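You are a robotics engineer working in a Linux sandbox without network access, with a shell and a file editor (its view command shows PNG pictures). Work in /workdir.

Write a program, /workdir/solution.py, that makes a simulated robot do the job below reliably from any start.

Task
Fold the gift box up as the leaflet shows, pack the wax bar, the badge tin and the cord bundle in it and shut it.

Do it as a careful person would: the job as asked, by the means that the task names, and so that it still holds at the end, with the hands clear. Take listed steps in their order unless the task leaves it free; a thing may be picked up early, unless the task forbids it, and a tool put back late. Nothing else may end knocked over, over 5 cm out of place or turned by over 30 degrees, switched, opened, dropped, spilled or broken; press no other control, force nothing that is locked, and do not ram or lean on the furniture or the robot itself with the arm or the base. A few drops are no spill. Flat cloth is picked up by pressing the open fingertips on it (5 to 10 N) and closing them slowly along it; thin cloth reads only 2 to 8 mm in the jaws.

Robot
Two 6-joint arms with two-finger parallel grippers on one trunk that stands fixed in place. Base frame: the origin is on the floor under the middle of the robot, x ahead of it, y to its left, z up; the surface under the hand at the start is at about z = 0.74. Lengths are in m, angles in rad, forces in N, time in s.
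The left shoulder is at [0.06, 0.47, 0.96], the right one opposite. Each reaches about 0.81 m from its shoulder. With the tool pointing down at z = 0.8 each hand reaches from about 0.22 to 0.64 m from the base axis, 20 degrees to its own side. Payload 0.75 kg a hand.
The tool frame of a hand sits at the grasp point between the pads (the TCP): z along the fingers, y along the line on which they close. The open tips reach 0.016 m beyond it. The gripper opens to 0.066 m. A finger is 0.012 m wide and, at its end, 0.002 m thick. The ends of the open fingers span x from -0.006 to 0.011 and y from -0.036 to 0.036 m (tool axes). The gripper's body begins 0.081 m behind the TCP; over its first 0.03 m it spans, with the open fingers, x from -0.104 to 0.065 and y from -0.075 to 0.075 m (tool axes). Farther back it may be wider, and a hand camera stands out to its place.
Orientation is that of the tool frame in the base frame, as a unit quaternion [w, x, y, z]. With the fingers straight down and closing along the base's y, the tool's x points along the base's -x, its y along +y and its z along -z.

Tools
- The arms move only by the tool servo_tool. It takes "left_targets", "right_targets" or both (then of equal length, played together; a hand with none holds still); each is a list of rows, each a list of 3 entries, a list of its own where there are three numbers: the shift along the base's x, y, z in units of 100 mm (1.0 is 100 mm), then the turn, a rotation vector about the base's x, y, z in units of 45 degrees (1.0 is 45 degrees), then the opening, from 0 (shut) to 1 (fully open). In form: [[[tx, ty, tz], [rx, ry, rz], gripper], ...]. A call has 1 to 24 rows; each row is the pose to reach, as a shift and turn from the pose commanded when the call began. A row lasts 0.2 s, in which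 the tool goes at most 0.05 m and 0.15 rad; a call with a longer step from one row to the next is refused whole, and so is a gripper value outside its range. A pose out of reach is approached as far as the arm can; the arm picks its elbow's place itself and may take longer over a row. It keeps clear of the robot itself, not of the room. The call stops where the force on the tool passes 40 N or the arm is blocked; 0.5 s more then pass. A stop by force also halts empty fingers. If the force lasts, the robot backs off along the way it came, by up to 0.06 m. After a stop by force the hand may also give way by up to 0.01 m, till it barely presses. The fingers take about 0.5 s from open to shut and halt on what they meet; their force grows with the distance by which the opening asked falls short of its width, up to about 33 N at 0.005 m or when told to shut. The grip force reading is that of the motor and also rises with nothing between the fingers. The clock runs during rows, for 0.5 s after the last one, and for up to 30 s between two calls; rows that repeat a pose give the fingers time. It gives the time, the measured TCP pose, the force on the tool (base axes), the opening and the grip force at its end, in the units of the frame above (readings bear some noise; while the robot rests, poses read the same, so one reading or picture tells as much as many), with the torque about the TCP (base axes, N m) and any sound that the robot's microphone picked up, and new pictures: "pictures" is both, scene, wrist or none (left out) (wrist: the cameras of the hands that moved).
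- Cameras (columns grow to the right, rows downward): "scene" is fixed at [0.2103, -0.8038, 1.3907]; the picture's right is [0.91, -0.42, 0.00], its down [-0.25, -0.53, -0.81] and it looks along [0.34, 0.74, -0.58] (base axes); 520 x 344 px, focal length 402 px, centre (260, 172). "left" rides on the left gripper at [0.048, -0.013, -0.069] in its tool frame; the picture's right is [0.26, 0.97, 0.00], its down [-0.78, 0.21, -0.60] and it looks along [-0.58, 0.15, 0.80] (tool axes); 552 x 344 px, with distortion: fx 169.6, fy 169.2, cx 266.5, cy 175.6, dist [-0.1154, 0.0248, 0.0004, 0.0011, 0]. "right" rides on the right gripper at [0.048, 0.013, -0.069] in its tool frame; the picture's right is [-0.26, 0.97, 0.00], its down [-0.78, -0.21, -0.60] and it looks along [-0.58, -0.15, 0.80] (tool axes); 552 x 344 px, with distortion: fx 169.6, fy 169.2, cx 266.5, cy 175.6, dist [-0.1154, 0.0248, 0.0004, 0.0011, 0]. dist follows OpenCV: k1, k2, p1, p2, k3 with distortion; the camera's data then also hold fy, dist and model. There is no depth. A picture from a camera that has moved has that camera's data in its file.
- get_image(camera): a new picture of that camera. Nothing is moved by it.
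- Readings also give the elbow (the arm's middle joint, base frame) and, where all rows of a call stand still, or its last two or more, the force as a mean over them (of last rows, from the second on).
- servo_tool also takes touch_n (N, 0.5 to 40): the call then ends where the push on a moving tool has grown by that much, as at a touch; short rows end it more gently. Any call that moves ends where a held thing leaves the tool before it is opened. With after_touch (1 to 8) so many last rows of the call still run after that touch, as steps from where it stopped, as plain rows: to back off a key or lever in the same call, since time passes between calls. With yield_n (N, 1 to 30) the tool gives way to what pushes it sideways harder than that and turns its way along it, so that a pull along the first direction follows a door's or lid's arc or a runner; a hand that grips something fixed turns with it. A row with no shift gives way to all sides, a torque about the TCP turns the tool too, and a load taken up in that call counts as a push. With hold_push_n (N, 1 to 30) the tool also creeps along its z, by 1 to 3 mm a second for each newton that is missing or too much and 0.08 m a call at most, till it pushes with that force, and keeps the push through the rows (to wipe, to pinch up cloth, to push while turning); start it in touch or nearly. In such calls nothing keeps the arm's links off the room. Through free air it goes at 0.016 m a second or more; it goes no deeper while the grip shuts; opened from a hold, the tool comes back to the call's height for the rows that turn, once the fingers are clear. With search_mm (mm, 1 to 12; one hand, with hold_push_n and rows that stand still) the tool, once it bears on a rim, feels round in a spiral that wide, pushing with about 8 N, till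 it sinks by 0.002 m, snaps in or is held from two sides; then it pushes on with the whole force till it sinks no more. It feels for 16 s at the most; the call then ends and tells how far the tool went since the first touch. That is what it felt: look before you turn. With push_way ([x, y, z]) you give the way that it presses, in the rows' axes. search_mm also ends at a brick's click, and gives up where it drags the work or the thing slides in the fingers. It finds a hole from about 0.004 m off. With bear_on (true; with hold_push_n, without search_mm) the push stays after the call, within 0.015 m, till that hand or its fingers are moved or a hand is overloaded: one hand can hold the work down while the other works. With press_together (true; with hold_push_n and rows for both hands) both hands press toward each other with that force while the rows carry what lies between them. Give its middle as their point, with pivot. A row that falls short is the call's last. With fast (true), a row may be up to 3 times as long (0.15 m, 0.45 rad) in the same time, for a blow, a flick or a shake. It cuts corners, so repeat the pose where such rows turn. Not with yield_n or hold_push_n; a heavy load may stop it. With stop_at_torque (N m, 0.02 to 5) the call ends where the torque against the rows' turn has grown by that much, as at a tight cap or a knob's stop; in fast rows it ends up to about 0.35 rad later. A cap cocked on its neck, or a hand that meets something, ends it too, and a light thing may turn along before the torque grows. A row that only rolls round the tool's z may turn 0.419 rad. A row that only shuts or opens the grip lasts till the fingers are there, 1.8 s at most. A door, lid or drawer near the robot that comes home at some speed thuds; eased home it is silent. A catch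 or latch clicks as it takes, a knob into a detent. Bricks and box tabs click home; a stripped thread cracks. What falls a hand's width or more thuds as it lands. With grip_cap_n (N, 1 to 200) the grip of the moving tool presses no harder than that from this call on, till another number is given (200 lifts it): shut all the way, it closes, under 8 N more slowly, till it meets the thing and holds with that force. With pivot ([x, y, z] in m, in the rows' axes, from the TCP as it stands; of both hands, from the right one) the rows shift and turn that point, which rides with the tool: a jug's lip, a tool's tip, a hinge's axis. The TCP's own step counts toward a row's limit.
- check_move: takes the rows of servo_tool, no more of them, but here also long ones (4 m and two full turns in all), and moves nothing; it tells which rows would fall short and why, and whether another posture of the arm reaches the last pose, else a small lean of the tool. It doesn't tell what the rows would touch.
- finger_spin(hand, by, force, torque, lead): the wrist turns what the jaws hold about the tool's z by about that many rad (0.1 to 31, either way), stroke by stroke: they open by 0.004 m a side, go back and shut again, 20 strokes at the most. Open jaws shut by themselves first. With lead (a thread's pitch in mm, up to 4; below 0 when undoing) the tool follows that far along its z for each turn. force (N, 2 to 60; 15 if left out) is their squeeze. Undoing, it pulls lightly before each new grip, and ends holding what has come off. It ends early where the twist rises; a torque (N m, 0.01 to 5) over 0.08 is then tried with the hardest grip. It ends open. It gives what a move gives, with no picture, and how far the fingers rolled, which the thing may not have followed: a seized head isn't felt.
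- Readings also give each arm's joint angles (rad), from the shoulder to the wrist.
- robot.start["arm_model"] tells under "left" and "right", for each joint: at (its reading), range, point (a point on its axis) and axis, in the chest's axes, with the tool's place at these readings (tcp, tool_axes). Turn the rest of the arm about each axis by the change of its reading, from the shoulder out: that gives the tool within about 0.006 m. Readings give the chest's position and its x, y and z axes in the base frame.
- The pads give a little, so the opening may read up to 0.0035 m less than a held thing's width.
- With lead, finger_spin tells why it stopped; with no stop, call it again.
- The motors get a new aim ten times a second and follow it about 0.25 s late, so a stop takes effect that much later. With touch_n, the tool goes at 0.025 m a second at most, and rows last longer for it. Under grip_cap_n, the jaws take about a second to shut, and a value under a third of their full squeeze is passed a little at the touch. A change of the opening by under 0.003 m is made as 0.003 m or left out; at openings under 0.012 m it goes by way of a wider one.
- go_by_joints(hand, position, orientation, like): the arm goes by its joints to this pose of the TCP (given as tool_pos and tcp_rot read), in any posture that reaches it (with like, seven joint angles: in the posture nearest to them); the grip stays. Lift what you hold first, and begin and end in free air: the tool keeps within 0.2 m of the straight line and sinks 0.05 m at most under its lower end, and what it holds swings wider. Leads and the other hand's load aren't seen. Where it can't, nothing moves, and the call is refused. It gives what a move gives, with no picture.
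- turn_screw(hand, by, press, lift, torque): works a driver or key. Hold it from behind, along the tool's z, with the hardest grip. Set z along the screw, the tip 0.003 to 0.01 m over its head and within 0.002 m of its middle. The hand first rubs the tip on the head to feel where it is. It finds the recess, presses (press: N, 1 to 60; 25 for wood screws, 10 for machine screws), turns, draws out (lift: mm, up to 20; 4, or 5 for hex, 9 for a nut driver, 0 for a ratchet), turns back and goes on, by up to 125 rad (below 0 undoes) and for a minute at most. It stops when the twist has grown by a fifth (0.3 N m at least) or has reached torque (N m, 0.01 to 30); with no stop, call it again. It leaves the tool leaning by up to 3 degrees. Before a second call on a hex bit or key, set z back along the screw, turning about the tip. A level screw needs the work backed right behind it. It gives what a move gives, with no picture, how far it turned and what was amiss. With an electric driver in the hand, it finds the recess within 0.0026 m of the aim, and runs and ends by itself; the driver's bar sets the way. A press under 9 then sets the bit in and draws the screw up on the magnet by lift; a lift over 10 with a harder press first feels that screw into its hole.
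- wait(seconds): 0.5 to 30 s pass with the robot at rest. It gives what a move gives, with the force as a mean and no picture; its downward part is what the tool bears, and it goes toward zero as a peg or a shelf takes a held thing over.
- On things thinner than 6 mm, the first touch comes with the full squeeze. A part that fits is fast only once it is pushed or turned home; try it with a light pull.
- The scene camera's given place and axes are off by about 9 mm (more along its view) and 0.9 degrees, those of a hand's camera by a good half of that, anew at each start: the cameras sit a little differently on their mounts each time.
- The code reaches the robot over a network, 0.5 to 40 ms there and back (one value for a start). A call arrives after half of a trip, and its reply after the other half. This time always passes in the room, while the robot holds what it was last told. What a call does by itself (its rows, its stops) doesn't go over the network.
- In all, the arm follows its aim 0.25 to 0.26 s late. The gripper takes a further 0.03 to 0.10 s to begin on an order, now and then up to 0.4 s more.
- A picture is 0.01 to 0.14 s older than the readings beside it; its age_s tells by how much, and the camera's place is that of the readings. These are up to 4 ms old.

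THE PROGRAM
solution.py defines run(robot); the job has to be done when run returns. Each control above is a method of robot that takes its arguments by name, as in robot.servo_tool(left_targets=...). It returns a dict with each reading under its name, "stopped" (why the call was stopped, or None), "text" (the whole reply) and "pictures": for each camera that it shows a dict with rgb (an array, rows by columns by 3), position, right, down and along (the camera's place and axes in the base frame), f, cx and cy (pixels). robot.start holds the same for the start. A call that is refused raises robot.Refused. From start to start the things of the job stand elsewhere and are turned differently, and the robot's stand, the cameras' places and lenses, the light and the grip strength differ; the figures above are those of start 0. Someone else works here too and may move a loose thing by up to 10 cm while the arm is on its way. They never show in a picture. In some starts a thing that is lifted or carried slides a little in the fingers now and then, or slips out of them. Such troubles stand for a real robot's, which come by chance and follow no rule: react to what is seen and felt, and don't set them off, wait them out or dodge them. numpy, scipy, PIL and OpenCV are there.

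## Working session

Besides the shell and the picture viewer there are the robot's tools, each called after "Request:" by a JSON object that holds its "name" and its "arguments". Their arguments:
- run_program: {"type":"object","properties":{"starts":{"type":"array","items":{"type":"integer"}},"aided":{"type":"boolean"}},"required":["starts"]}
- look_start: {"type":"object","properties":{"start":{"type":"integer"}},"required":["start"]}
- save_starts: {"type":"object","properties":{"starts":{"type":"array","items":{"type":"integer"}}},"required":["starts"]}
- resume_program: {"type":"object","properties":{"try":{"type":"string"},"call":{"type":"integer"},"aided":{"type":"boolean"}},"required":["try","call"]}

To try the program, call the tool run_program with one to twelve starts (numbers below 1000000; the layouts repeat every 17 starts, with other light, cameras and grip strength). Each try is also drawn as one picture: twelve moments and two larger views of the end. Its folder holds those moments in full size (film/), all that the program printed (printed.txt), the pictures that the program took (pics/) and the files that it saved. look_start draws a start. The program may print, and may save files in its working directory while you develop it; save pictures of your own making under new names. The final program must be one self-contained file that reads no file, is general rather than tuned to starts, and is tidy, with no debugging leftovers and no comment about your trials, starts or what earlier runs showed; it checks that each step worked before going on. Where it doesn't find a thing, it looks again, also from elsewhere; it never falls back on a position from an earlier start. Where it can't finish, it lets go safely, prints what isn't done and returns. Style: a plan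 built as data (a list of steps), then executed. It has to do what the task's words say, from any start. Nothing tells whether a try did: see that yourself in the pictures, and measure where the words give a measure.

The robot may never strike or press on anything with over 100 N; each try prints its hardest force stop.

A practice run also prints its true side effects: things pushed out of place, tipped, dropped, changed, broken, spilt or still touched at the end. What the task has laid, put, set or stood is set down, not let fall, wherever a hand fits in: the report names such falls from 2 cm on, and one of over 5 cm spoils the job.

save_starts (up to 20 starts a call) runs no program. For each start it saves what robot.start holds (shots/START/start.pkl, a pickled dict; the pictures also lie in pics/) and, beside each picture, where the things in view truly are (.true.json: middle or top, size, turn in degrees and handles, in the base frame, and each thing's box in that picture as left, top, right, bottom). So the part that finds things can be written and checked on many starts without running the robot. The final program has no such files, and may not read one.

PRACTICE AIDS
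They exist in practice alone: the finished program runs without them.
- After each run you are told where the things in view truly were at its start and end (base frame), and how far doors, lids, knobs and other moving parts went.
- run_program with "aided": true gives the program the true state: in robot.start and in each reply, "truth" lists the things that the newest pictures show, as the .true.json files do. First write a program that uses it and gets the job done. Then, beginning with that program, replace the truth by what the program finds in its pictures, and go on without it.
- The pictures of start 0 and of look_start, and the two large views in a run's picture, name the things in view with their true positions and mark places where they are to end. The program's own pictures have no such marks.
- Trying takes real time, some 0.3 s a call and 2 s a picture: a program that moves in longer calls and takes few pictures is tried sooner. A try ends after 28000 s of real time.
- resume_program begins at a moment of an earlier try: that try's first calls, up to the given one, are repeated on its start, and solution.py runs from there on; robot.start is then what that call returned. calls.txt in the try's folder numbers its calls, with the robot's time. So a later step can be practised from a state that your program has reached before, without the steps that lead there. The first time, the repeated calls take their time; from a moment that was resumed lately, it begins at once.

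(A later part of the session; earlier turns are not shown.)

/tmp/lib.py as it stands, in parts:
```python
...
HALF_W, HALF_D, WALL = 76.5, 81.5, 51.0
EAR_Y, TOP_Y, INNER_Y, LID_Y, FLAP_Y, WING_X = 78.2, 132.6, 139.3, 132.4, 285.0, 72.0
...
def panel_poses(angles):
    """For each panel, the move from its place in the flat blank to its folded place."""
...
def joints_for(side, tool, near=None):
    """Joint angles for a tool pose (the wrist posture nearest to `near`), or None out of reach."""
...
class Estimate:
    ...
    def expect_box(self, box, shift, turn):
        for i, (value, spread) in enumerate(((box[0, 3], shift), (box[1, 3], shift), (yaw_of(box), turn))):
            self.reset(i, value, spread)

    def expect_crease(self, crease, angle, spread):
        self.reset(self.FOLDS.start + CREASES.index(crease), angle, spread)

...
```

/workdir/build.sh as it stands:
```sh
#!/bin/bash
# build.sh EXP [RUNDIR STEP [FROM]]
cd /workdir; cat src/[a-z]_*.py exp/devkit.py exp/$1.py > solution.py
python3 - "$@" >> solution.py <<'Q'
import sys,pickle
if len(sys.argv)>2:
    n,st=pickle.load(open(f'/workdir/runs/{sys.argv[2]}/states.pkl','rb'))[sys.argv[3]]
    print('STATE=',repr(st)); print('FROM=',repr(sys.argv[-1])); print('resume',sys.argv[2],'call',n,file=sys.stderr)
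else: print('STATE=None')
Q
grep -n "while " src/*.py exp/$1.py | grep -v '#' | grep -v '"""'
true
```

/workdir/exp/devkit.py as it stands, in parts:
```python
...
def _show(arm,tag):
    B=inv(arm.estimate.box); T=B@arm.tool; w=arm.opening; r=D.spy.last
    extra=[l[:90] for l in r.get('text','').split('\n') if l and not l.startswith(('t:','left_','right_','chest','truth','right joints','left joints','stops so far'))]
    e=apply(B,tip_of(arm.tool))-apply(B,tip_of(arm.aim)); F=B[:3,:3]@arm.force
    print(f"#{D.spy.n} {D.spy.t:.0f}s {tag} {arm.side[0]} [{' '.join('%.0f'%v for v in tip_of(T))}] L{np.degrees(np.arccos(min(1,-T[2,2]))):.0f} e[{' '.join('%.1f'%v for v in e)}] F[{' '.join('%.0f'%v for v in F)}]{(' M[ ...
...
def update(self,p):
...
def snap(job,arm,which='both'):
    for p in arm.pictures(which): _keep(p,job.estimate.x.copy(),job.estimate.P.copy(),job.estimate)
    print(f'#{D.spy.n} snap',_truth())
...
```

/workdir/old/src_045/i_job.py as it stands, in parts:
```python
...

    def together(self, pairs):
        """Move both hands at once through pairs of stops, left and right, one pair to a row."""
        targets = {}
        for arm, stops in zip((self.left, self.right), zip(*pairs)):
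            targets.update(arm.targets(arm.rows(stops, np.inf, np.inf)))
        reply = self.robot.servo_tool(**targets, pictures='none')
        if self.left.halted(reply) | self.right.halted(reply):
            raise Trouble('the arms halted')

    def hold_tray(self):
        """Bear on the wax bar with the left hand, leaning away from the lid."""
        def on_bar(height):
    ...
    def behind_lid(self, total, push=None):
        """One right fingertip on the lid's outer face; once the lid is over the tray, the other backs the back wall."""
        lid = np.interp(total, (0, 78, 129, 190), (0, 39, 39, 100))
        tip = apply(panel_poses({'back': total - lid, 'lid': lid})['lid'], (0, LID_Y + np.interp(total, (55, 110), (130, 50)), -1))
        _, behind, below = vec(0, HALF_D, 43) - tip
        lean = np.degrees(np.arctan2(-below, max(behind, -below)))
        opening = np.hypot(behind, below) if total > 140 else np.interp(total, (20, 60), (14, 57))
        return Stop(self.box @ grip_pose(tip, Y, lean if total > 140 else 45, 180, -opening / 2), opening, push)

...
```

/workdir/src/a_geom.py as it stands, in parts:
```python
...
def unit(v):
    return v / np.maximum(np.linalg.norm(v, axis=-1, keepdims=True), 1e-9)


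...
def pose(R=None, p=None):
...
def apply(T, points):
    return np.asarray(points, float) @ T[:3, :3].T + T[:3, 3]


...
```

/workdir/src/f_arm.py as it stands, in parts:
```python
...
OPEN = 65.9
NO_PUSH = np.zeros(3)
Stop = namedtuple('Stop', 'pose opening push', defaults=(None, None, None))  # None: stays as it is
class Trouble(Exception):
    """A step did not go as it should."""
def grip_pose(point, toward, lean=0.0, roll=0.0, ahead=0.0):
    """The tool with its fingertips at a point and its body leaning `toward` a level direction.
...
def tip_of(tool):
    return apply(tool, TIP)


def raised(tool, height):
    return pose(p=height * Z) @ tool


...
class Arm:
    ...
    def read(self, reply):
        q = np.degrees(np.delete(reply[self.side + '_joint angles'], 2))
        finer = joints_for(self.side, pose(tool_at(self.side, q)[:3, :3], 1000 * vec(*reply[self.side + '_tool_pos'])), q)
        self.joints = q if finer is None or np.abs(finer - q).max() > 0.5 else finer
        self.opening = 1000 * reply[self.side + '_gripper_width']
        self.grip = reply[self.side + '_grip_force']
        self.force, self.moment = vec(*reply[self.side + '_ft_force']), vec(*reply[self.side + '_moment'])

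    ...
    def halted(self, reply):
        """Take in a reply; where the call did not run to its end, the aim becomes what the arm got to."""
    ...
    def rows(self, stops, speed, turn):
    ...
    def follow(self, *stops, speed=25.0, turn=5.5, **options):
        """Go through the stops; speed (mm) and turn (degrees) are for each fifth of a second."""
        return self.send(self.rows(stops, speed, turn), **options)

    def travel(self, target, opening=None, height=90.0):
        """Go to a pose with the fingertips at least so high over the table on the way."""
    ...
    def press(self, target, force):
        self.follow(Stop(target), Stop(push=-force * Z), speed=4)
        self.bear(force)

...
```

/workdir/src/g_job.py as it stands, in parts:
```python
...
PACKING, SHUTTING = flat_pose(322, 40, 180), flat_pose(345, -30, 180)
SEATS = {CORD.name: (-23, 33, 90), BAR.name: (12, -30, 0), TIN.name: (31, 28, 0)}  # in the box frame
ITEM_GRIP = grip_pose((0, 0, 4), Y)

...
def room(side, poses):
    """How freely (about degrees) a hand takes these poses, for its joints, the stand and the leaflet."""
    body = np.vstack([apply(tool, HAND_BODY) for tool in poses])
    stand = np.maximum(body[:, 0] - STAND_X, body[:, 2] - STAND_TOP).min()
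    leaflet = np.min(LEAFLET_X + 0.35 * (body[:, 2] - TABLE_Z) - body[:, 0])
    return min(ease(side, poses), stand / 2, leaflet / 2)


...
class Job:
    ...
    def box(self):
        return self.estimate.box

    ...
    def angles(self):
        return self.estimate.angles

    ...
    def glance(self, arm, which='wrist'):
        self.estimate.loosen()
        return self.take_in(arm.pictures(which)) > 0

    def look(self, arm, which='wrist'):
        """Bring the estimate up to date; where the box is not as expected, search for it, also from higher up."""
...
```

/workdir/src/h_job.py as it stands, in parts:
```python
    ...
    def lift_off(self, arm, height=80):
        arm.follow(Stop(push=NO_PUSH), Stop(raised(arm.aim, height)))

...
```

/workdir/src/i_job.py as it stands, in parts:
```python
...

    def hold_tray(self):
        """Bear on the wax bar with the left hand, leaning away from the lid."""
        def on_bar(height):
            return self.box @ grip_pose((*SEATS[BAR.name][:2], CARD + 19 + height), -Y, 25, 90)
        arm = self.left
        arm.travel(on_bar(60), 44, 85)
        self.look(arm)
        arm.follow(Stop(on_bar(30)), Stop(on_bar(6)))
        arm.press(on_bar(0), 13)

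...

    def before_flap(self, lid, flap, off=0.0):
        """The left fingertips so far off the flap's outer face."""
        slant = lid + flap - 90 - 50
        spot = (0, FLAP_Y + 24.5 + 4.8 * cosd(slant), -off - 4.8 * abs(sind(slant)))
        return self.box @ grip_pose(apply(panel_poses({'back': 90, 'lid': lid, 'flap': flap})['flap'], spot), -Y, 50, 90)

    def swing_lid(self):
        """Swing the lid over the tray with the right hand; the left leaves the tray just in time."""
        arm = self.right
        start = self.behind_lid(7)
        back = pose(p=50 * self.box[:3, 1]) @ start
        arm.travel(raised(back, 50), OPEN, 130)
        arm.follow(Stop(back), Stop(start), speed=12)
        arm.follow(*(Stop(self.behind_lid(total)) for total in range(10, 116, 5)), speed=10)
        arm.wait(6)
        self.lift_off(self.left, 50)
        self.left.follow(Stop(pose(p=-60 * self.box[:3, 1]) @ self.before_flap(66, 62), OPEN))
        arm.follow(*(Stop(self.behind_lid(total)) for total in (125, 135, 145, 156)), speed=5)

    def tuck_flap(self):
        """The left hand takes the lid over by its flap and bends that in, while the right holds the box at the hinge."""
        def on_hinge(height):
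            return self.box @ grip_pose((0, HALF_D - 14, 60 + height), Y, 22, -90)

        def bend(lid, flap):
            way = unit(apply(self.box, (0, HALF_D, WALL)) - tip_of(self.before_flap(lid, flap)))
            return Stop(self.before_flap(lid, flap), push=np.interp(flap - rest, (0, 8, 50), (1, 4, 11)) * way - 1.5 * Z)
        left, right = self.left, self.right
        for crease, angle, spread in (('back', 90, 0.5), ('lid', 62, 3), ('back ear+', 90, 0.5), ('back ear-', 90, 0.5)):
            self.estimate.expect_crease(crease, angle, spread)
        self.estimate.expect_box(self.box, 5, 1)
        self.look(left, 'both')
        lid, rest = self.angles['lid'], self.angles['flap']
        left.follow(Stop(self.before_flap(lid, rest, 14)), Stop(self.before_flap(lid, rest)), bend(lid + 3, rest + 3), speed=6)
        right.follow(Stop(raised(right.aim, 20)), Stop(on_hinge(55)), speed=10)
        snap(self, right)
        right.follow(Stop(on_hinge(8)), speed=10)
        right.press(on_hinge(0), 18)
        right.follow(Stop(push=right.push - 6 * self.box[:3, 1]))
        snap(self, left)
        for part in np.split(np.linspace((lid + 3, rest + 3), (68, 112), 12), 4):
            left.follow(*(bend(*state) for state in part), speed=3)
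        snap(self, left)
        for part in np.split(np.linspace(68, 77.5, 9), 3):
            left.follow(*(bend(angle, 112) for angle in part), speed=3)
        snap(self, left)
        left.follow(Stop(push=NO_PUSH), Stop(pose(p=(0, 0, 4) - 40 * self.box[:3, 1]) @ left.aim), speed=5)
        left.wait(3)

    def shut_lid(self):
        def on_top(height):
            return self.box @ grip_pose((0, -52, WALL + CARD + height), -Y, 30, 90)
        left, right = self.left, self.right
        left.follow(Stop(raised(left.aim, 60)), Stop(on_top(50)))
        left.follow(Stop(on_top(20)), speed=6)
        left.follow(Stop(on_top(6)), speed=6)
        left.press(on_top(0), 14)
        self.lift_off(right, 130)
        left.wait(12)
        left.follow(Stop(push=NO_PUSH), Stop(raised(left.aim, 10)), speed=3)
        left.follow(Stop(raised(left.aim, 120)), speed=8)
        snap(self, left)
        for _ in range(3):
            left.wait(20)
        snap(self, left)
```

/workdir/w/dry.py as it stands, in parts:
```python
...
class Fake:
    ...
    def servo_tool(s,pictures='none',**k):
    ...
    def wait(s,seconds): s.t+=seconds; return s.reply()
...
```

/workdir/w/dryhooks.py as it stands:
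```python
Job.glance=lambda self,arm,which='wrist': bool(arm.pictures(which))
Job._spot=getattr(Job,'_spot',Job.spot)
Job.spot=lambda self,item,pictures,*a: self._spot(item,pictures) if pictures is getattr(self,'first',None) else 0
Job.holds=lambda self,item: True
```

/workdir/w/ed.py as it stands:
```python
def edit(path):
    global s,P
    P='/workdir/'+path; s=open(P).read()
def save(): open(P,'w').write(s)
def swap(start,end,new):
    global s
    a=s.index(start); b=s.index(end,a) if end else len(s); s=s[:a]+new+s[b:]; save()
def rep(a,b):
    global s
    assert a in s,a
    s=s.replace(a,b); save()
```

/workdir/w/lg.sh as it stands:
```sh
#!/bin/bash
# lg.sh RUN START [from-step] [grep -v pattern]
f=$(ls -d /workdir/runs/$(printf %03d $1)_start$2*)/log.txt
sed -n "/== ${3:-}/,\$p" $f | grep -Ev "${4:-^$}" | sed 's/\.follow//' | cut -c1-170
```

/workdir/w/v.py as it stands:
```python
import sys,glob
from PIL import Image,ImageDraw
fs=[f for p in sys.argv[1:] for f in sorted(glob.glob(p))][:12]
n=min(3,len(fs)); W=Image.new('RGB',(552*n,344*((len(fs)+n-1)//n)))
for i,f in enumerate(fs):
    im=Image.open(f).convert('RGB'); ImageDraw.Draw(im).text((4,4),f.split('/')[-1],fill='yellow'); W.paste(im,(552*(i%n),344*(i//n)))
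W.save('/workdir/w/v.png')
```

View /workdir/w/v.png

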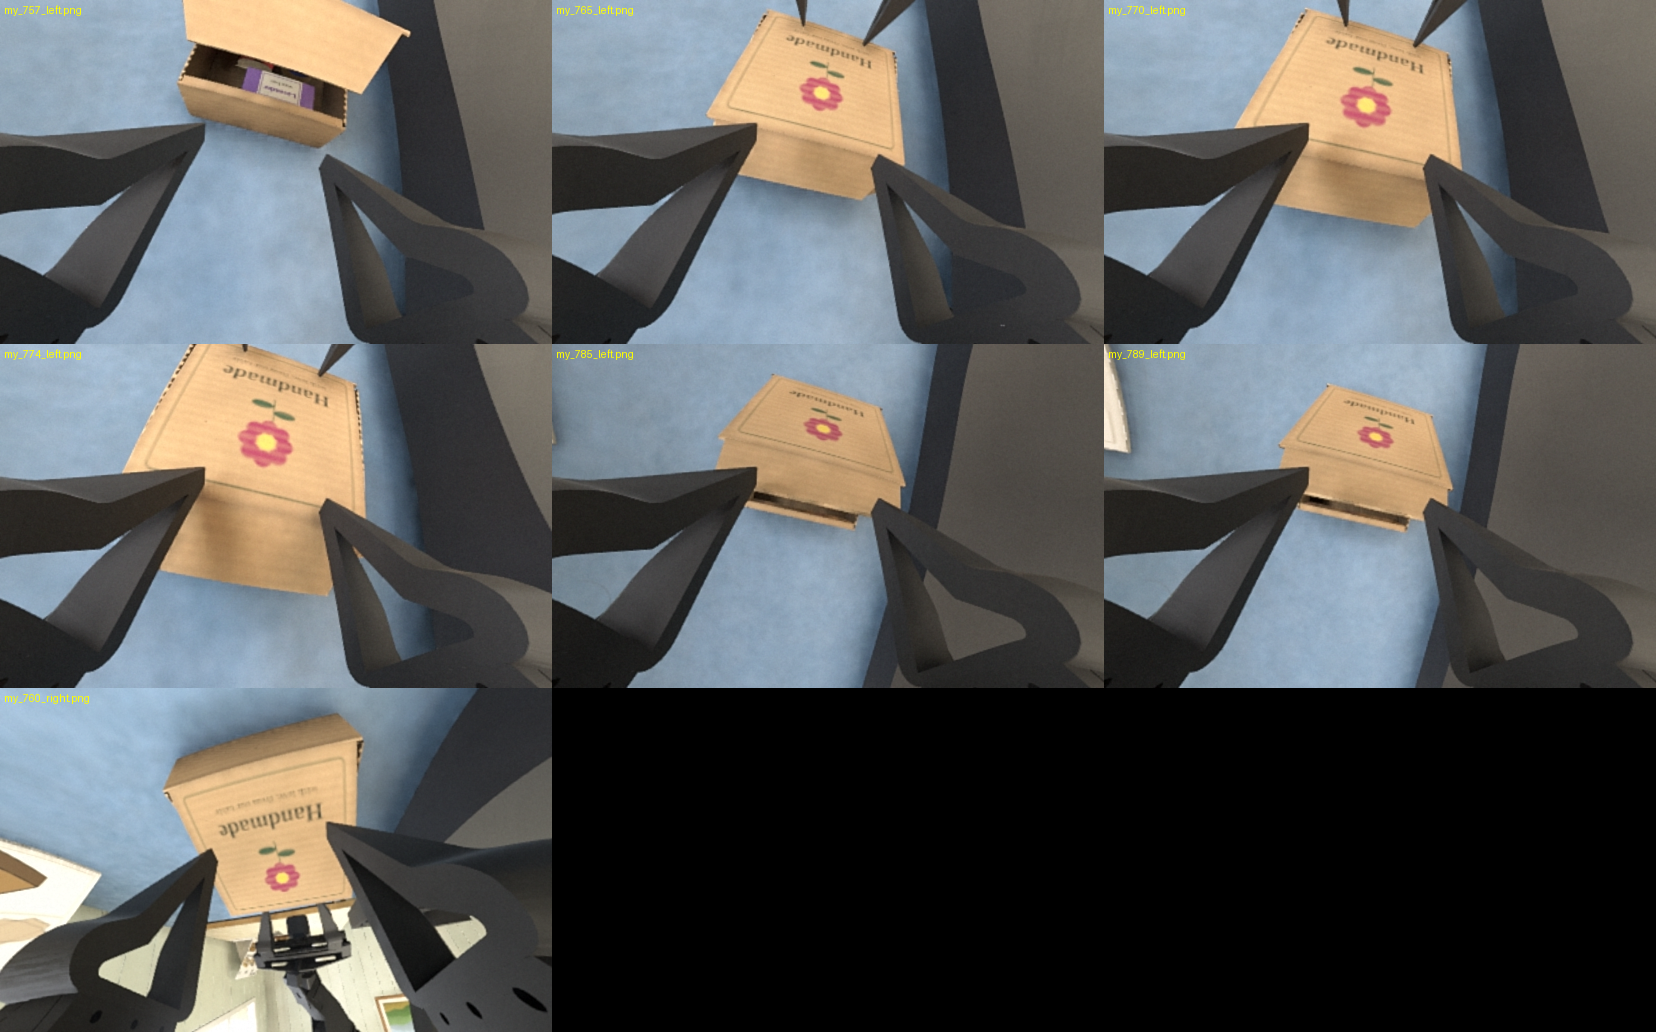

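```bash
cd /workdir && cat > w/e.py <<'E'
exec(open('w/ed.py').read())
edit('src/i_job.py')
rep('    def hold_tray','''    def together(self, pairs):
        """Move both hands at once through pairs of stops that lie close together, left and right."""
        targets = {}
        for arm, stops in zip((self.left, self.right), zip(*pairs)):
            targets.update(arm.targets(arm.rows(stops, np.inf, np.inf)))
        reply = self.robot.servo_tool(**targets, pictures='none')
        if self.left.halted(reply) | self.right.halted(reply):
            raise Trouble('the arms halted')
        _show(self.left, 'both'); _show(self.right, 'both')

    def hold_tray''')
swap('    def tuck_flap','    def shut_lid','''    def tuck_flap(self):
        """The left hand takes the lid over by its flap and bends that in, while the right backs the box."""
        def behind_box(off):
            return self.box @ grip_pose((0, HALF_D + 5 + off, 39), Y, 45, -90)

        def squeeze(lid, flap, force):
            way = unit(apply(self.box, (0, HALF_D, WALL)) - tip_of(self.before_flap(lid, flap)))
            return Stop(self.before_flap(lid, flap), push=force * way - 1.5 * Z), Stop(behind_box(0), push=-force * self.box[:3, 1])
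        left, right = self.left, self.right
        for crease, angle, spread in (('back', 90, 0.5), ('lid', 62, 3), ('back ear+', 90, 0.5), ('back ear-', 90, 0.5)):
            self.estimate.expect_crease(crease, angle, spread)
        self.estimate.expect_box(self.box, 5, 1)
        self.look(left, 'both')
        lid, rest = self.angles['lid'], self.angles['flap']
        left.follow(Stop(self.before_flap(lid, rest, 14)), Stop(self.before_flap(lid, rest)), squeeze(lid + 3, rest + 3, 2)[0], speed=6)
        right.follow(Stop(raised(right.aim, 20)), Stop(raised(behind_box(25), 60)), speed=14)
        self.estimate.expect_crease('lid', lid + 2, 2)
        self.estimate.expect_crease('back', 89, 2)
        self.glance(right)
        right.follow(Stop(behind_box(15)), Stop(behind_box(1)), speed=10)
        for part in np.split(np.linspace((lid + 3, rest + 3, 3), (68, 112, 11), 15), 3):
            self.together([squeeze(*state) for state in part])
        snap(self, left)
        for part in np.split(np.linspace(68, 77.5, 12), 3):
            self.together([squeeze(angle, 112, 11) for angle in part])
        snap(self, left)
        self.together([squeeze(*state) for state in np.linspace((77.5, 112, 11), (77.5, 92, 0), 6)])
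        left.follow(Stop(pose(p=(0, 0, 4) - 40 * self.box[:3, 1]) @ left.aim, push=NO_PUSH), speed=5)
        left.wait(3)

''')
E
python3 w/e.py && ./build.sh f9 043_start3 tuck && timeout 280 python3 w/dry.py 3 | grep -E 'END|FAIL|close'
```

```text
END call 785 real 0s s+=89 be+=90 fe+=90 back=90 front=90 rim=80 inner=99 w+=96 s-=89 lid=61 be-=90 flap=63 w-=90 fe-=90
close: {}resume 043_start3 call 756
```

Request:
{"name": "resume_program", "arguments": {"try": "043_start3", "call": 756, "aided": true}}

```text
start 3: the program ran to its end; ended at 1678 s after 33 calls; force stops 0; side effects: gift box lid is still touched; picture: runs/047_start3/film.png
truly, at the start (base frame, m): gift box middle [0.429, -0.108, 0.741], turned -167.0 degrees; wax bar middle [0.587, 0.271, 0.749], turned 76.0 degrees; gift box inside top [0.43, -0.11, 0.743], turned -167.0 degrees; badge tin middle [0.638, 0.165, 0.749], turned 11.0 degrees; cord bundle middle [0.559, 0.081, 0.749], turned -19.0 degrees; gift box right side middle [0.33, -0.13, 0.741], turned to -0.0 degrees (shut 90.0, open 0.0); gift box right back ear middle [0.353, -0.234, 0.741], turned to 0.0 degrees (shut 90.0, open 0.0); gift box right front ear middle [0.306, -0.025, 0.741], turned to -0.0 degrees (shut 90.0, open 0.0); gift box back wall middle [0.453, -0.213, 0.741], turned to -0.0 degrees (shut 90.0, open 0.0); gift box front wall middle [0.406, -0.003, 0.741], turned to -0.0 degrees (shut 90.0, open 0.0); gift box wall top middle [0.399, 0.025, 0.741], turned to -0.0 degrees (shut 90.0, open 0.0); gift box inner wall middle [0.393, 0.053, 0.741], turned to 0.0 degrees (shut 90.0, open 0.0); gift box right lid wing middle [0.386, -0.335, 0.741], turned to 0.0 degrees (shut 90.0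, open 0.0); gift box left side middle [0.529, -0.086, 0.741], turned to -0.0 degrees (shut 90.0, open 0.0); gift box lid middle [0.475, -0.312, 0.741], turned to 0.0 degrees (shut 90.0, open 0.0); gift box left back ear middle [0.552, -0.19, 0.741], turned to 0.0 degrees (shut 90.0, open 0.0)
truly, at the end (base frame, m): gift box middle [0.347, 0.016, 0.741], turned 177.0 degrees; wax bar middle [0.335, 0.046, 0.752], turned -3.0 degrees; gift box inside top [0.347, 0.015, 0.743], turned 177.0 degrees; badge tin middle [0.312, -0.013, 0.752], turned 12.0 degrees; cord bundle middle [0.367, -0.019, 0.752], turned 86.0 degrees; gift box lid flap middle [0.342, -0.073, 0.945], turned to 64.0 degrees (shut 90.0, open 0.0); gift box lid middle [0.341, -0.093, 0.86], turned to 36.3 degrees (shut 90.0, open 0.0); gift box right lid wing middle [0.272, -0.07, 0.863], turned to 95.7 degrees (shut 90.0, open 0.0); gift box left lid wing middle [0.414, -0.077, 0.863], turned to 90.5 degrees (shut 90.0, open 0.0); gift box wall top middle [0.351, 0.095, 0.793], turned to 79.9 degrees (shut 90.0, open 0.0); gift box back wall middle [0.342, -0.08, 0.762], turned to 54.8 degrees (shut 90.0, open 0.0); gift box right back ear middle [0.294, -0.061, 0.768], turned to 86.6 degrees (shut 90.0, open 0.0); gift box left back ear middle [0.391, -0.066, 0.767], turned to 87.0 degrees (shut 90.0, open 0.0); gift box inner wall middle [0.351, 0.091, 0.768], turned to 99.2 degrees (shut 90.0, open 0.0); gift box right side middle [0.27, 0.02, 0.767], turned to 88.7 degrees (shut 90.0, open 0.0); gift box left side middle [0.424, 0.012, 0.767], turned to 89.3 degrees (shut 90.0, open 0.0)
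truly, parts that move: gift box right side turns from 90 (shut) to 0 (open) degrees: -0 at the start, -0 to 88.7 on the way, 88.7 at the end; gift box right back ear turns from 90 (shut) to 0 (open) degrees: 0 at the start, 0 to 90 on the way, 86.6 at the end; gift box right front ear turns from 90 (shut) to 0 (open) degrees: -0 at the start, -0 to -0 on the way, -0 at the end; gift box back wall turns from 90 (shut) to 0 (open) degrees: -0 at the start, -0 to 90.5 on the way, 54.8 at the end; gift box front wall turns from 90 (shut) to 0 (open) degrees: -0 at the start, -0 to 89.5 on the way, 89.5 at the end; gift box wall top turns from 90 (shut) to 0 (open) degrees: -0 at the start, -0 to 79.9 on the way, 79.9 at the end; gift box inner wall turns from 90 (shut) to 0 (open) degrees: 0 at the start, 0 to 99.2 on the way, 99.2 at the end; gift box right lid wing turns from 90 (shut) to 0 (open) degrees: 0 at the start, 0 to 95.7 on the way, 95.7 at the end
#789 snap | 347,16,177 
END call 789 real 147s s+=89 be+=87 fe+=90 back=55 front=90 rim=80 inner=99 w+=96 s-=89 lid=36 be-=87 flap=64 w-=90 fe-=90
```

```bash
cd /workdir && w/lg.sh 47 3 tuck 'travel' | cut -c1-200 | head -60
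```

```text
== tuck at call 756
#757 look s 223/4/2 moved[-0.   1.4 -0.5] err[-6.4 -5.  -0.8] lid=59(61) w+=99(96)
#757 look l 64/9/4 moved[0.6 3.6 0.1] err[-5.8 -1.4 -0.8] lid=62(61) w+=99(96)
#758 1562s tuck_flap l [1 -80 98] L50 e[1.4 0.1 -2.0] F[-0 0 3] w66.0/0 | 344,-14,177 lid=62.9 flap=71.6
#759 1565s tuck_flap r [-0 112 100] L45 e[-0.4 0.1 1.3] F[-4 -4 -2] w66.0/0 | 344,-14,177 
#760 look r 73/2/4 moved[-1.  -0.3 -0.2] err[-6.8 -1.6 -1. ] back=91(90) flap=63(72) w+=99(96)
#761 1568s tuck_flap r [0 89 39] L45 e[0.3 1.1 0.4] F[3 4 4] w66.0/0 | 344,-14,177 
#762 1569s both l [1 -75 91] L50 e[1.3 0.6 -1.7] F[4 -5 3] w66.0/0 | 344,-13,176 flap=87.4
#762 1569s both r [-1 85 40] L45 e[-0.8 -1.2 0.8] F[3 6 2] w66.0/0 | 344,-13,176 
#763 1571s both l [4 -67 86] L50 e[3.8 3.4 0.1] F[3 -3 3] w66.0/0 | 346,12,177 back=66.2 lid=36.9 flap=64.1
#763 1571s both r [1 81 42] L46 e[0.9 -5.5 3.3] F[2 5 1] w66.0/0 | 346,12,177 
#764 1572s both l [5 -59 83] L51 e[4.9 5.4 1.3] F[4 -4 3] w66.0/0 | 346,13,177 back=65.8
#764 1572s both r [1 79 43] L46 e[1.1 -7.4 4.4] F[2 4 -1] w66.0/0 | 346,13,177 
#765 snap | 346,14,177 be+=87.6 be-=87.9
#766 1574s both l [5 -59 77] L51 e[4.7 7.4 1.8] F[-0 -0 2] w66.0/0 | 346,14,177 
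#766 1574s both r [1 78 44] L46 e[1.0 -8.1 4.8] F[1 2 1] w66.0/0 | 346,14,177 
#767 1576s both l [6 -60 68] L51 e[6.3 6.8 2.1] F[0 -0 3] w66.0/0 | 346,14,177 
#767 1576s both r [1 78 44] L46 e[0.9 -8.3 4.9] F[2 3 2] w66.0/0 | 346,14,177 
#768 1577s both l [7 -62 59] L51 e[6.7 5.7 1.5] F[2 -1 3] w66.0/0 | 346,14,177 
#768 1577s both r [1 78 44] L46 e[0.8 -8.4 5.0] F[2 2 1] w66.0/0 | 346,14,177 
#769 snap | 346,15,177 
#770 1580s both l [1 -78 55] L50 e[1.0 -1.1 -2.8] F[-5 3 -3] w66.0/0 | 347,15,177 be+=87.1 back=60.9 be-=87.5
#770 1580s both r [0 81 42] L46 e[0.2 -5.3 2.5] F[1 -0 2] w66.0/0 | 347,15,177 
#771 1582s tuck_flap l [0 -117 61] L50 e[0.1 -0.2 -0.8] F[-4 2 -5] w66.0/0 | 347,16,177 back=59.5
#772 1586s wait l [0 -117 61] L50 e[0.4 -0.6 -0.5] F[-4 2 -3] w66.0/0 | 347,16,177 back=58.9
== shut at call 772
#773 1588s shut_lid l [1 -52 103] L30 e[1.1 -0.2 -1.2] F[4 -5 1] w66.0/0 | 347,16,177 
#774 1589s shut_lid l [-0 -53 74] L30 e[-0.1 -1.1 -0.2] F[-2 0 3] w66.0/0 | 347,16,177 back=58.3
#775 1590s shut_lid l [-1 -52 60] L30 e[-0.6 -0.4 0.1] F[-1 2 3] w66.0/0 | 347,16,177 
#776 1592s shut_lid.press l [9 -60 36] L28 e[8.6 -8.5 -17.7] F[0 -0 1] w66.0/0 | 347,16,177 
#777 1592s shut_lid.press l [14 -66 28] L27 e[14.0 -14.0 -26.0] F[-1 0 1] w66.0/0 | 347,16,177 
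#778 1593s shut_lid.press l [15 -67 25] L27 e[14.9 -15.4 -28.7] F[-1 1 8] w65.7/0 | 347,16,177 back=57.8
#779 1594s shut_lid.press l [15 -68 25] L27 e[15.1 -15.6 -29.1] F[-2 2 11] w66.0/0 | 347,16,177 
#780 1595s shut_lid.press l [15 -67 25] L27 e[15.0 -15.5 -29.1] F[-1 1 16] w66.0/0 | 347,16,177 
#781 1597s lift_off r [1 86 171] L45 e[0.5 -0.2 2.0] F[-0 0 -3] w66.0/0 | 347,16,177 be+=86.5 lid=35.7 be-=87.0
#782 1609s wait l [15 -68 25] L26 e[15.3 -15.6 -29.1] F[1 -0 14] w66.0/0 | 347,16,177 lid=36.2
#783 1611s shut_lid l [2 -53 61] L30 e[2.4 -1.4 -2.8] F[-1 0 -3] w66.0/0 | 347,16,177 
#784 1615s shut_lid l [1 -52 183] L30 e[0.6 0.2 -0.7] F[-0 -0 -3] w66.0/0 | 347,16,177 back=54.7
#785 snap | 347,16,177 
#786 1636s wait l [-1 -51 189] L31 e[-0.9 1.3 5.1] F[-1 1 -2] w66.0/0 | 347,16,177 
#787 1657s wait l [-1 -50 192] L31 e[-1.1 2.1 7.8] F[-1 1 -0] w66.0/0 | 347,16,177 
#788 1677s wait l [-1 -50 193] L31 e[-1.3 2.3 8.8] F[0 0 -0] w66.0/0 | 347,16,177 
#789 snap | 347,16,177 
END call 789 real 147s s+=89 be+=87 fe+=90 back=55 front=90 rim=80 inner=99 w+=96 s-=89 lid=36 be-=87 flap=64 w-=90 fe-=90
```

```bash
cd /workdir && cat > w/e.py <<'E'
exec(open('w/ed.py').read())
edit('src/i_job.py')
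swap('    def before_flap','    def swing_lid','''    def astride(self, lid, flap, off=0.0):
        """The left fingers astride the lid's front corner: the lower tip so far off the flap, the upper over the lid."""
        spot = apply(panel_poses({'back': 90, 'lid': lid, 'flap': flap})['flap'], (0, FLAP_Y + 24, -off))
        return self.box @ grip_pose(spot, -Y, 50, ASTRIDE_ROLL, -14)

    def atop(self, lid, lean, opening):
        """The left hand's upper fingertip on the lid, near its front edge."""
        spot = apply(panel_poses({'back': 90, 'lid': lid})['lid'], (0, FLAP_Y - 20, 0))
        return Stop(self.box @ grip_pose(spot, -Y, lean, ASTRIDE_ROLL, opening / 2), opening)

''')
rep('''        self.left.follow(Stop(pose(p=-60 * self.box[:3, 1]) @ self.before_flap(66, 62), OPEN))
''','''        self.left.follow(Stop(pose(p=-90 * self.box[:3, 1]) @ self.left.aim))
''')
swap('    def tuck_flap',None,'''    def tuck_flap(self):
        """The left hand takes the lid over by its flap and bends that in, while the right backs the box."""
        def behind_box(off):
            return self.box @ grip_pose((0, HALF_D + 5 + off, 39), Y, 45, -90)

        def squeeze(lid, flap, force):
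            way = unit(apply(self.box, (0, HALF_D, WALL)) - tip_of(self.astride(lid, flap)))
            return Stop(self.astride(lid, flap), push=force * way - 1.5 * Z), Stop(behind_box(0), push=-force * self.box[:3, 1])
        left, right = self.left, self.right
        left.travel(pose(p=-50 * self.box[:3, 1]) @ self.astride(62, 62), 28, 90)
        for crease, angle, spread in (('back', 90, 0.5), ('lid', 62, 3), ('back ear+', 90, 0.5), ('back ear-', 90, 0.5)):
            self.estimate.expect_crease(crease, angle, spread)
        self.estimate.expect_box(self.box, 5, 1)
        self.look(left, 'both')
        lid, rest = self.angles['lid'], self.angles['flap']
        left.follow(Stop(self.astride(lid, rest, 14)), Stop(self.astride(lid, rest)), squeeze(lid + 3, rest + 3, 2)[0], speed=6)
        right.follow(Stop(raised(right.aim, 20)), Stop(raised(behind_box(25), 60)), speed=14)
        self.estimate.expect_crease('lid', lid + 2, 2)
        self.estimate.expect_crease('back', 89, 2)
        self.glance(right)
        right.follow(Stop(behind_box(15)), Stop(behind_box(1)), speed=10)
        for part in np.split(np.linspace((lid + 3, rest + 3, 3), (68, 112, 11), 15), 5):
            self.together([squeeze(*state) for state in part])
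        snap(self, left)
        for part in np.split(np.linspace(68, 79, 12), 3):
            self.together([squeeze(angle, 112, 11) for angle in part])
        snap(self, left)
        self.together([(self.atop(79, 50 - 30 * t, 28 + 22 * t)._replace(push=-3 * Z), squeeze(79, 90, 3)[1]) for t in np.linspace(0, 1, 16)])
        snap(self, left)

    def shut_lid(self):
        left, right = self.left, self.right
        left.follow(*(self.atop(lid, 20, 50) for lid in (82, 86)), speed=3)
        left.press(self.atop(90, 20, 50).pose, 12)
        right.follow(Stop(pose(p=30 * self.box[:3, 1]) @ right.aim, push=NO_PUSH))
        self.lift_off(right, 130)
        left.wait(12)
        left.follow(Stop(push=NO_PUSH), Stop(raised(left.aim, 10)), speed=3)
        left.follow(Stop(raised(left.aim, 120)), speed=8)
        snap(self, left)
        for _ in range(3):
            left.wait(20)
        snap(self, left)
''')
edit('src/g_job.py')
rep("ITEM_GRIP =","ASTRIDE_ROLL = 0\nITEM_GRIP =")
E
python3 w/e.py && cat src/[a-z]_*.py > w/all.py && python3 - <<'E'
exec(open('/workdir/w/all.py').read())
for roll in (0,180):
    ps=[SHUTTING@grip_pose(p,-Y,l,roll,-14) for p,l in (((0,-130,100),50),((0,-65,58),50),((0,-95,38),20))]
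    print(roll,room('left',ps),[joints_for('left',p).round() for p in ps], ps[0][:3,0].round(2))
print(joints_for('left',SHUTTING@grip_pose((0,-130,100),-Y,25,90)).round())
E
```

```text
0 25.960484629031626 [array([ 34.,  23., 121.,  88.,  39., -41.]), array([ 42.,  34., 111.,  96.,  35., -43.]), array([ 48.,  32., 101.,  24.,  34.,  29.])] [-1.  0.  0.]
180 -90.0 [array([ 35.,  23., 122.,  89.,  39., 139.]), array([ 43.,  34., 112.,  97.,  35., 136.]), array([  48.,   32.,  102.,   24.,   33., -151.])] [ 1. -0.  0.]
[ 44.  21. 108.  30.  38. 113.]
```

```bash
cd /workdir && ./build.sh f9 043_start3 tuck && timeout 280 python3 w/dry.py 3 | grep -E 'END|FAIL|close'
```

```text
END call 786 real 0s s+=89 be+=90 fe+=90 back=90 front=90 rim=80 inner=99 w+=96 s-=89 lid=61 be-=90 flap=63 w-=90 fe-=90
close: {}resume 043_start3 call 756
```

Request:
{"name": "resume_program", "arguments": {"try": "043_start3", "call": 756, "aided": true}}

```text
start 3: the program ran to its end; ended at 1583 s after 17 calls; force stops 0; side effects: gift box lid is still touched; gift box roll is still touched; picture: runs/048_start3/film.png
truly, at the start (base frame, m): gift box middle [0.429, -0.108, 0.741], turned -167.0 degrees; wax bar middle [0.587, 0.271, 0.749], turned 76.0 degrees; gift box inside top [0.43, -0.11, 0.743], turned -167.0 degrees; badge tin middle [0.638, 0.165, 0.749], turned 11.0 degrees; cord bundle middle [0.559, 0.081, 0.749], turned -19.0 degrees; gift box right side middle [0.33, -0.13, 0.741], turned to -0.0 degrees (shut 90.0, open 0.0); gift box right back ear middle [0.353, -0.234, 0.741], turned to 0.0 degrees (shut 90.0, open 0.0); gift box right front ear middle [0.306, -0.025, 0.741], turned to -0.0 degrees (shut 90.0, open 0.0);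 gift box back wall middle [0.453, -0.213, 0.741], turned to -0.0 degrees (shut 90.0, open 0.0); gift box front wall middle [0.406, -0.003, 0.741], turned to -0.0 degrees (shut 90.0, open 0.0); gift box wall top middle [0.399, 0.025, 0.741], turned to -0.0 degrees (shut 90.0, open 0.0); gift box inner wall middle [0.393, 0.053, 0.741], turned to 0.0 degrees (shut 90.0, open 0.0); gift box right lid wing middle [0.386, -0.335, 0.741], turned to 0.0 degrees (shut 90.0, open 0.0); gift box left side middle [0.529, -0.086, 0.741], turned to -0.0 degrees (shut 90.0, open 0.0); gift box lid middle [0.475, -0.312, 0.741], turned to 0.0 degrees (shut 90.0, open 0.0); gift box left back ear middle [0.552, -0.19, 0.741], turned to 0.0 degrees (shut 90.0, open 0.0)
truly, at the end (base frame, m): gift box middle [0.347, 0.015, 0.741], turned 177.0 degrees; wax bar middle [0.335, 0.046, 0.752], turned -3.0 degrees; gift box inside top [0.347, 0.014, 0.743], turned 177.0 degrees; badge tin middle [0.311, -0.013, 0.752], turned 12.0 degrees; cord bundle middle [0.367, -0.02, 0.752], turned 85.0 degrees; gift box wall top middle [0.351, 0.093, 0.793], turned to 80.1 degrees (shut 90.0, open 0.0); gift box back wall middle [0.341, -0.077, 0.765], turned to 65.6 degrees (shut 90.0, open 0.0); gift box inner wall middle [0.351, 0.09, 0.768], turned to 99.0 degrees (shut 90.0, open 0.0); gift box front wall middle [0.352, 0.097, 0.767], turned to 90.5 degrees (shut 90.0, open 0.0); gift box right back ear middle [0.293, -0.061, 0.768], turned to 87.6 degrees (shut 90.0, open 0.0); gift box right front ear middle [0.304, 0.096, 0.768], turned to 90.8 degrees (shut 90.0, open 0.0); gift box left back ear middle [0.39, -0.067, 0.767], turned to 87.9 degrees (shut 90.0, open 0.0); gift box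 lid middle [0.342, -0.07, 0.863], turned to 37.0 degrees (shut 90.0, open 0.0); gift box right side middle [0.27, 0.02, 0.767], turned to 88.8 degrees (shut 90.0, open 0.0); gift box left side middle [0.423, 0.011, 0.767], turned to 89.3 degrees (shut 90.0, open 0.0); gift box right lid wing middle [0.273, -0.046, 0.862], turned to 95.7 degrees (shut 90.0, open 0.0)
truly, parts that move: gift box right side turns from 90 (shut) to 0 (open) degrees: -0 at the start, -0 to 88.8 on the way, 88.8 at the end; gift box right back ear turns from 90 (shut) to 0 (open) degrees: 0 at the start, 0 to 90 on the way, 87.6 at the end; gift box right front ear turns from 90 (shut) to 0 (open) degrees: -0 at the start, -0 to 90.8 on the way, 90.8 at the end; gift box back wall turns from 90 (shut) to 0 (open) degrees: -0 at the start, -0 to 90.5 on the way, 65.6 at the end; gift box front wall turns from 90 (shut) to 0 (open) degrees: -0 at the start, -0 to 90.5 on the way, 90.5 at the end; gift box wall top turns from 90 (shut) to 0 (open) degrees: -0 at the start, -0 to 80.1 on the way, 80.1 at the end; gift box inner wall turns from 90 (shut) to 0 (open) degrees: 0 at the start, 0 to 99.2 on the way, 99 at the end; gift box right lid wing turns from 90 (shut) to 0 (open) degrees: 0 at the start, 0 to 95.7 on the way, 95.7 at the end
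FAILED Refused('give rows for one hand, or as many for the one as for the other') [('<lambda>', 1791), ('tuck_flap', 1648), ('together', 1558), ('g', 1680), ('call', 68), ('_answer', 54)]
END call 773 real 31s s+=89 be+=88 fe+=91 back=66 front=90 rim=80 inner=99 w+=96 s-=89 lid=37 be-=88 flap=64 w-=90 fe-=90
```

```bash
cd /workdir && w/lg.sh 48 3 tuck 'travel' | cut -c1-200 | head -60;python3 w/v.py 'runs/048_start3/my_7*left.png' 'runs/048_start3/my_7*right.png'
```

```text
== tuck at call 756
#758 look s 224/5/2 moved[-0.1  1.4 -0.6] err[-6.4 -5.  -0.9] lid=59(61) w+=99(96)
#758 look l 96/2/4 moved[-0.1  3.2  0.2] err[-6.5 -1.7 -0.7] lid=62(61)
#759 1565s tuck_flap l [1 -85 91] L50 e[0.7 -0.4 -1.3] F[-1 1 3] w27.0/0 | 344,-14,176 lid=63.7 flap=70.3
#760 1568s tuck_flap r [-1 112 100] L45 e[-0.7 0.5 0.8] F[-4 -5 -3] w66.0/0 | 344,-14,176 lid=64.2
#761 look r 71/2/6 moved[-0.4 -0.  -0.3] err[-7.  -1.8  0. ] back=91(90) lid=65(64) flap=63(71) w+=99(96)
#762 1571s tuck_flap r [-1 88 40] L45 e[-1.0 0.3 0.6] F[3 3 2] w66.0/0 | 344,-14,176 
#763 1572s both l [1 -84 87] L50 e[0.8 -0.5 -2.0] F[4 -5 3] w27.0/0 | 344,-13,176 lid=63.6 flap=79.4
#763 1572s both r [-2 85 41] L45 e[-1.7 -1.3 1.8] F[4 6 2] w66.0/0 | 344,-13,176 
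#764 1573s both l [1 -81 84] L50 e[0.7 -0.2 -0.0] F[3 -5 4] w27.0/0 | 345,-12,176 flap=90.8
#764 1573s both r [-1 84 42] L46 e[-1.4 -2.4 2.9] F[2 5 3] w66.0/0 | 345,-12,176 
#765 1574s both l [4 -74 80] L50 e[4.4 3.5 -0.4] F[3 -2 2] w27.0/0 | 346,12,176 back=65.9 lid=37.6 flap=64.1
#765 1574s both r [1 82 42] L46 e[0.5 -4.8 3.4] F[3 3 2] w66.0/0 | 346,12,176 
#766 1576s both l [4 -70 79] L51 e[3.9 4.2 1.3] F[3 -2 3] w27.0/0 | 347,14,176 back=65.4 lid=37.0
#766 1576s both r [-0 80 44] L46 e[-0.1 -6.9 5.1] F[2 3 2] w66.0/0 | 347,14,176 
#767 1577s both l [5 -65 77] L51 e[4.5 5.8 1.7] F[3 -3 2] w27.0/0 | 347,15,176 
#767 1577s both r [1 79 44] L46 e[1.1 -7.7 5.3] F[4 5 1] w66.0/0 | 347,15,176 
#768 snap | 347,15,177 be+=87.5 be-=87.8
#769 1579s both l [5 -64 71] L51 e[5.1 7.9 3.4] F[-1 1 3] w27.0/0 | 347,15,177 
#769 1579s both r [1 78 45] L46 e[1.0 -8.2 5.5] F[3 3 0] w66.0/0 | 347,15,177 
#770 1580s both l [5 -66 60] L51 e[4.7 7.5 3.2] F[-1 -0 2] w27.0/0 | 347,15,177 
#770 1580s both r [1 78 45] L46 e[0.9 -8.3 5.9] F[2 3 1] w66.0/0 | 347,15,177 
#771 1582s both l [4 -63 59] L52 e[3.6 11.1 12.3] F[4 -3 9] w27.9/0 | 347,15,177 fe+=90.8 front=90.5
#771 1582s both r [1 78 45] L46 e[0.7 -8.5 5.9] F[3 4 1] w66.0/0 | 347,15,177 
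#772 snap | 347,15,177 
FAILED Refused('give rows for one hand, or as many for the one as for the other') [('<lambda>', 1791), ('tuck_flap', 1648), ('together', 1558), ('g', 1680), ('call', 68),
END call 773 real 31s s+=89 be+=88 fe+=91 back=66 front=90 rim=80 inner=99 w+=96 s-=89 lid=37 be-=88 flap=64 w-=90 fe-=90
```

View /workdir/w/v.png

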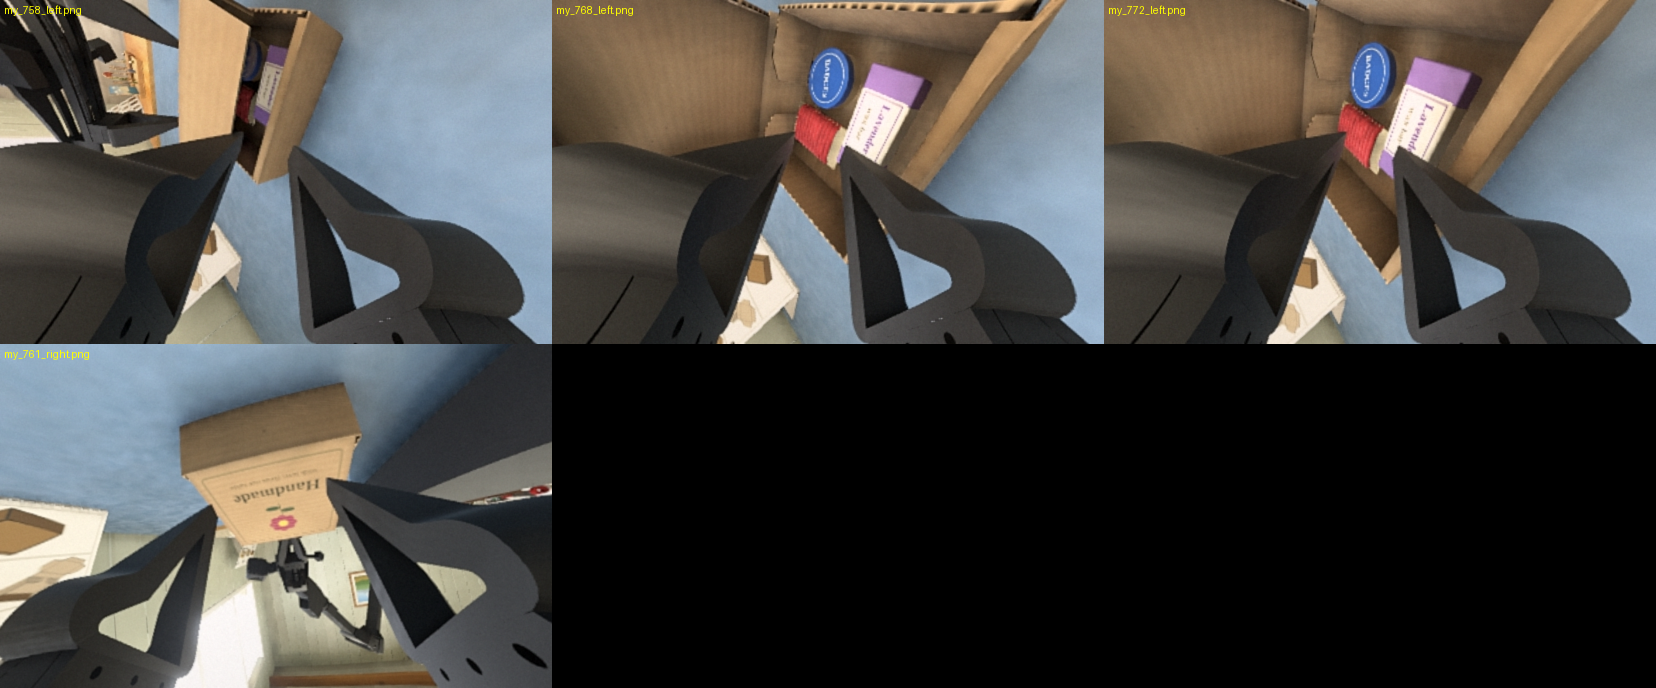

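```bash
cd /workdir && cat > w/e.py <<'E'
exec(open('w/ed.py').read())
edit('src/i_job.py')
rep('ASTRIDE_ROLL, -14)','0, 14)')
rep('ASTRIDE_ROLL, opening / 2)','0, -opening / 2)')
swap('        targets = {}','        reply = self.robot','''        targets = {}
        for arm, stops in zip((self.left, self.right), zip(*pairs)):
            targets.update(arm.targets([arm.rows([stop], np.inf, np.inf)[-1] for stop in stops]))
''')
rep('''        self.together([(self.atop(79, 50 - 30 * t, 28 + 22 * t)._replace(push=-3 * Z), squeeze(79, 90, 3)[1]) for t in np.linspace(0, 1, 16)])
''','''        self.together([squeeze(79, 112 - 12 * t, 11 - 8 * t) for t in np.linspace(0, 1, 5)])
        left.follow(*(self.atop(79, 50 - 30 * t, 28 + 22 * t)._replace(push=-3 * Z) for t in np.linspace(0, 1, 5)), turn=2.5)
''')
edit('src/g_job.py')
rep("ASTRIDE_ROLL = 0\n","")
E
python3 w/e.py && ./build.sh f9 043_start3 tuck && timeout 280 python3 w/dry.py 3 | grep -E 'END|FAIL|close'
```

```text
END call 787 real 0s s+=89 be+=90 fe+=90 back=90 front=90 rim=80 inner=99 w+=96 s-=89 lid=61 be-=90 flap=63 w-=90 fe-=90
close: {('other', 759): -6}resume 043_start3 call 756
```

Request:
{"name": "resume_program", "arguments": {"try": "043_start3", "call": 756, "aided": true}}

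```text
start 3: the program ran to its end; ended at 1678 s after 33 calls; force stops 0; side effects: none; picture: runs/049_start3/film.png
truly, at the start (base frame, m): gift box middle [0.429, -0.108, 0.741], turned -167.0 degrees; wax bar middle [0.587, 0.271, 0.749], turned 76.0 degrees; gift box inside top [0.43, -0.11, 0.743], turned -167.0 degrees; badge tin middle [0.638, 0.165, 0.749], turned 11.0 degrees; cord bundle middle [0.559, 0.081, 0.749], turned -19.0 degrees; gift box right side middle [0.33, -0.13, 0.741], turned to -0.0 degrees (shut 90.0, open 0.0); gift box right back ear middle [0.353, -0.234, 0.741], turned to 0.0 degrees (shut 90.0, open 0.0); gift box right front ear middle [0.306, -0.025, 0.741], turned to -0.0 degrees (shut 90.0, open 0.0); gift box back wall middle [0.453, -0.213, 0.741], turned to -0.0 degrees (shut 90.0, open 0.0); gift box front wall middle [0.406, -0.003, 0.741], turned to -0.0 degrees (shut 90.0, open 0.0); gift box wall top middle [0.399, 0.025, 0.741], turned to -0.0 degrees (shut 90.0, open 0.0); gift box inner wall middle [0.393, 0.053, 0.741], turned to 0.0 degrees (shut 90.0, open 0.0); gift box right lid wing middle [0.386, -0.335, 0.741], turned to 0.0 degrees (shut 90.0, open 0.0); gift box left side middle [0.529, -0.086, 0.741], turned to -0.0 degrees (shut 90.0, open 0.0); gift box lid middle [0.475, -0.312, 0.741], turned to 0.0 degrees (shut 90.0, open 0.0); gift box left back ear middle [0.552, -0.19, 0.741], turned to 0.0 degrees (shut 90.0, open 0.0)
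truly, at the end (base frame, m): gift box middle [0.355, -0.013, 0.741], turned 176.0 degrees; wax bar middle [0.342, 0.019, 0.752], turned -4.0 degrees; gift box inside top [0.355, -0.015, 0.743], turned 176.0 degrees; badge tin middle [0.318, -0.041, 0.752], turned 12.0 degrees; cord bundle middle [0.374, -0.048, 0.752], turned 85.0 degrees; gift box lid flap middle [0.351, -0.081, 0.94], turned to 52.9 degrees (shut 90.0, open 0.0); gift box lid middle [0.349, -0.114, 0.856], turned to 50.6 degrees (shut 90.0, open 0.0); gift box right lid wing middle [0.279, -0.089, 0.856], turned to 94.0 degrees (shut 90.0, open 0.0); gift box left lid wing middle [0.422, -0.099, 0.856], turned to 90.4 degrees (shut 90.0, open 0.0); gift box wall top middle [0.36, 0.065, 0.793], turned to 79.9 degrees (shut 90.0, open 0.0); gift box inner wall middle [0.36, 0.061, 0.768], turned to 99.1 degrees (shut 90.0, open 0.0); gift box front wall middle [0.361, 0.068, 0.767], turned to 89.5 degrees (shut 90.0, open 0.0); gift box back wall middle [0.349, -0.111, 0.761], turned to 49.8 degrees (shut 90.0, open 0.0); gift box right back ear middle [0.302, -0.09, 0.767], turned to 86.3 degrees (shut 90.0, open 0.0); gift box left back ear middle [0.398, -0.096, 0.767], turned to 86.5 degrees (shut 90.0, open 0.0); gift box right side middle [0.278, -0.008, 0.767], turned to 89.0 degrees (shut 90.0, open 0.0)
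truly, parts that move: gift box right side turns from 90 (shut) to 0 (open) degrees: -0 at the start, -0 to 89 on the way, 89 at the end; gift box right back ear turns from 90 (shut) to 0 (open) degrees: 0 at the start, 0 to 90.8 on the way, 86.3 at the end; gift box right front ear turns from 90 (shut) to 0 (open) degrees: -0 at the start, -0 to 90.1 on the way, 89.6 at the end; gift box back wall turns from 90 (shut) to 0 (open) degrees: -0 at the start, -0 to 90.5 on the way, 49.8 at the end; gift box front wall turns from 90 (shut) to 0 (open) degrees: -0 at the start, -0 to 90.6 on the way, 89.5 at the end; gift box wall top turns from 90 (shut) to 0 (open) degrees: -0 at the start, -0 to 79.9 on the way, 79.9 at the end; gift box inner wall turns from 90 (shut) to 0 (open) degrees: 0 at the start, 0 to 99.2 on the way, 99.1 at the end; gift box right lid wing turns from 90 (shut) to 0 (open) degrees: 0 at the start, 0 to 95.7 on the way, 94 at the end
#789 snap | 355,-13,176 
END call 789 real 91s s+=89 be+=86 fe+=90 back=50 front=90 rim=80 inner=99 w+=94 s-=89 lid=51 be-=86 flap=53 w-=90 fe-=90
```

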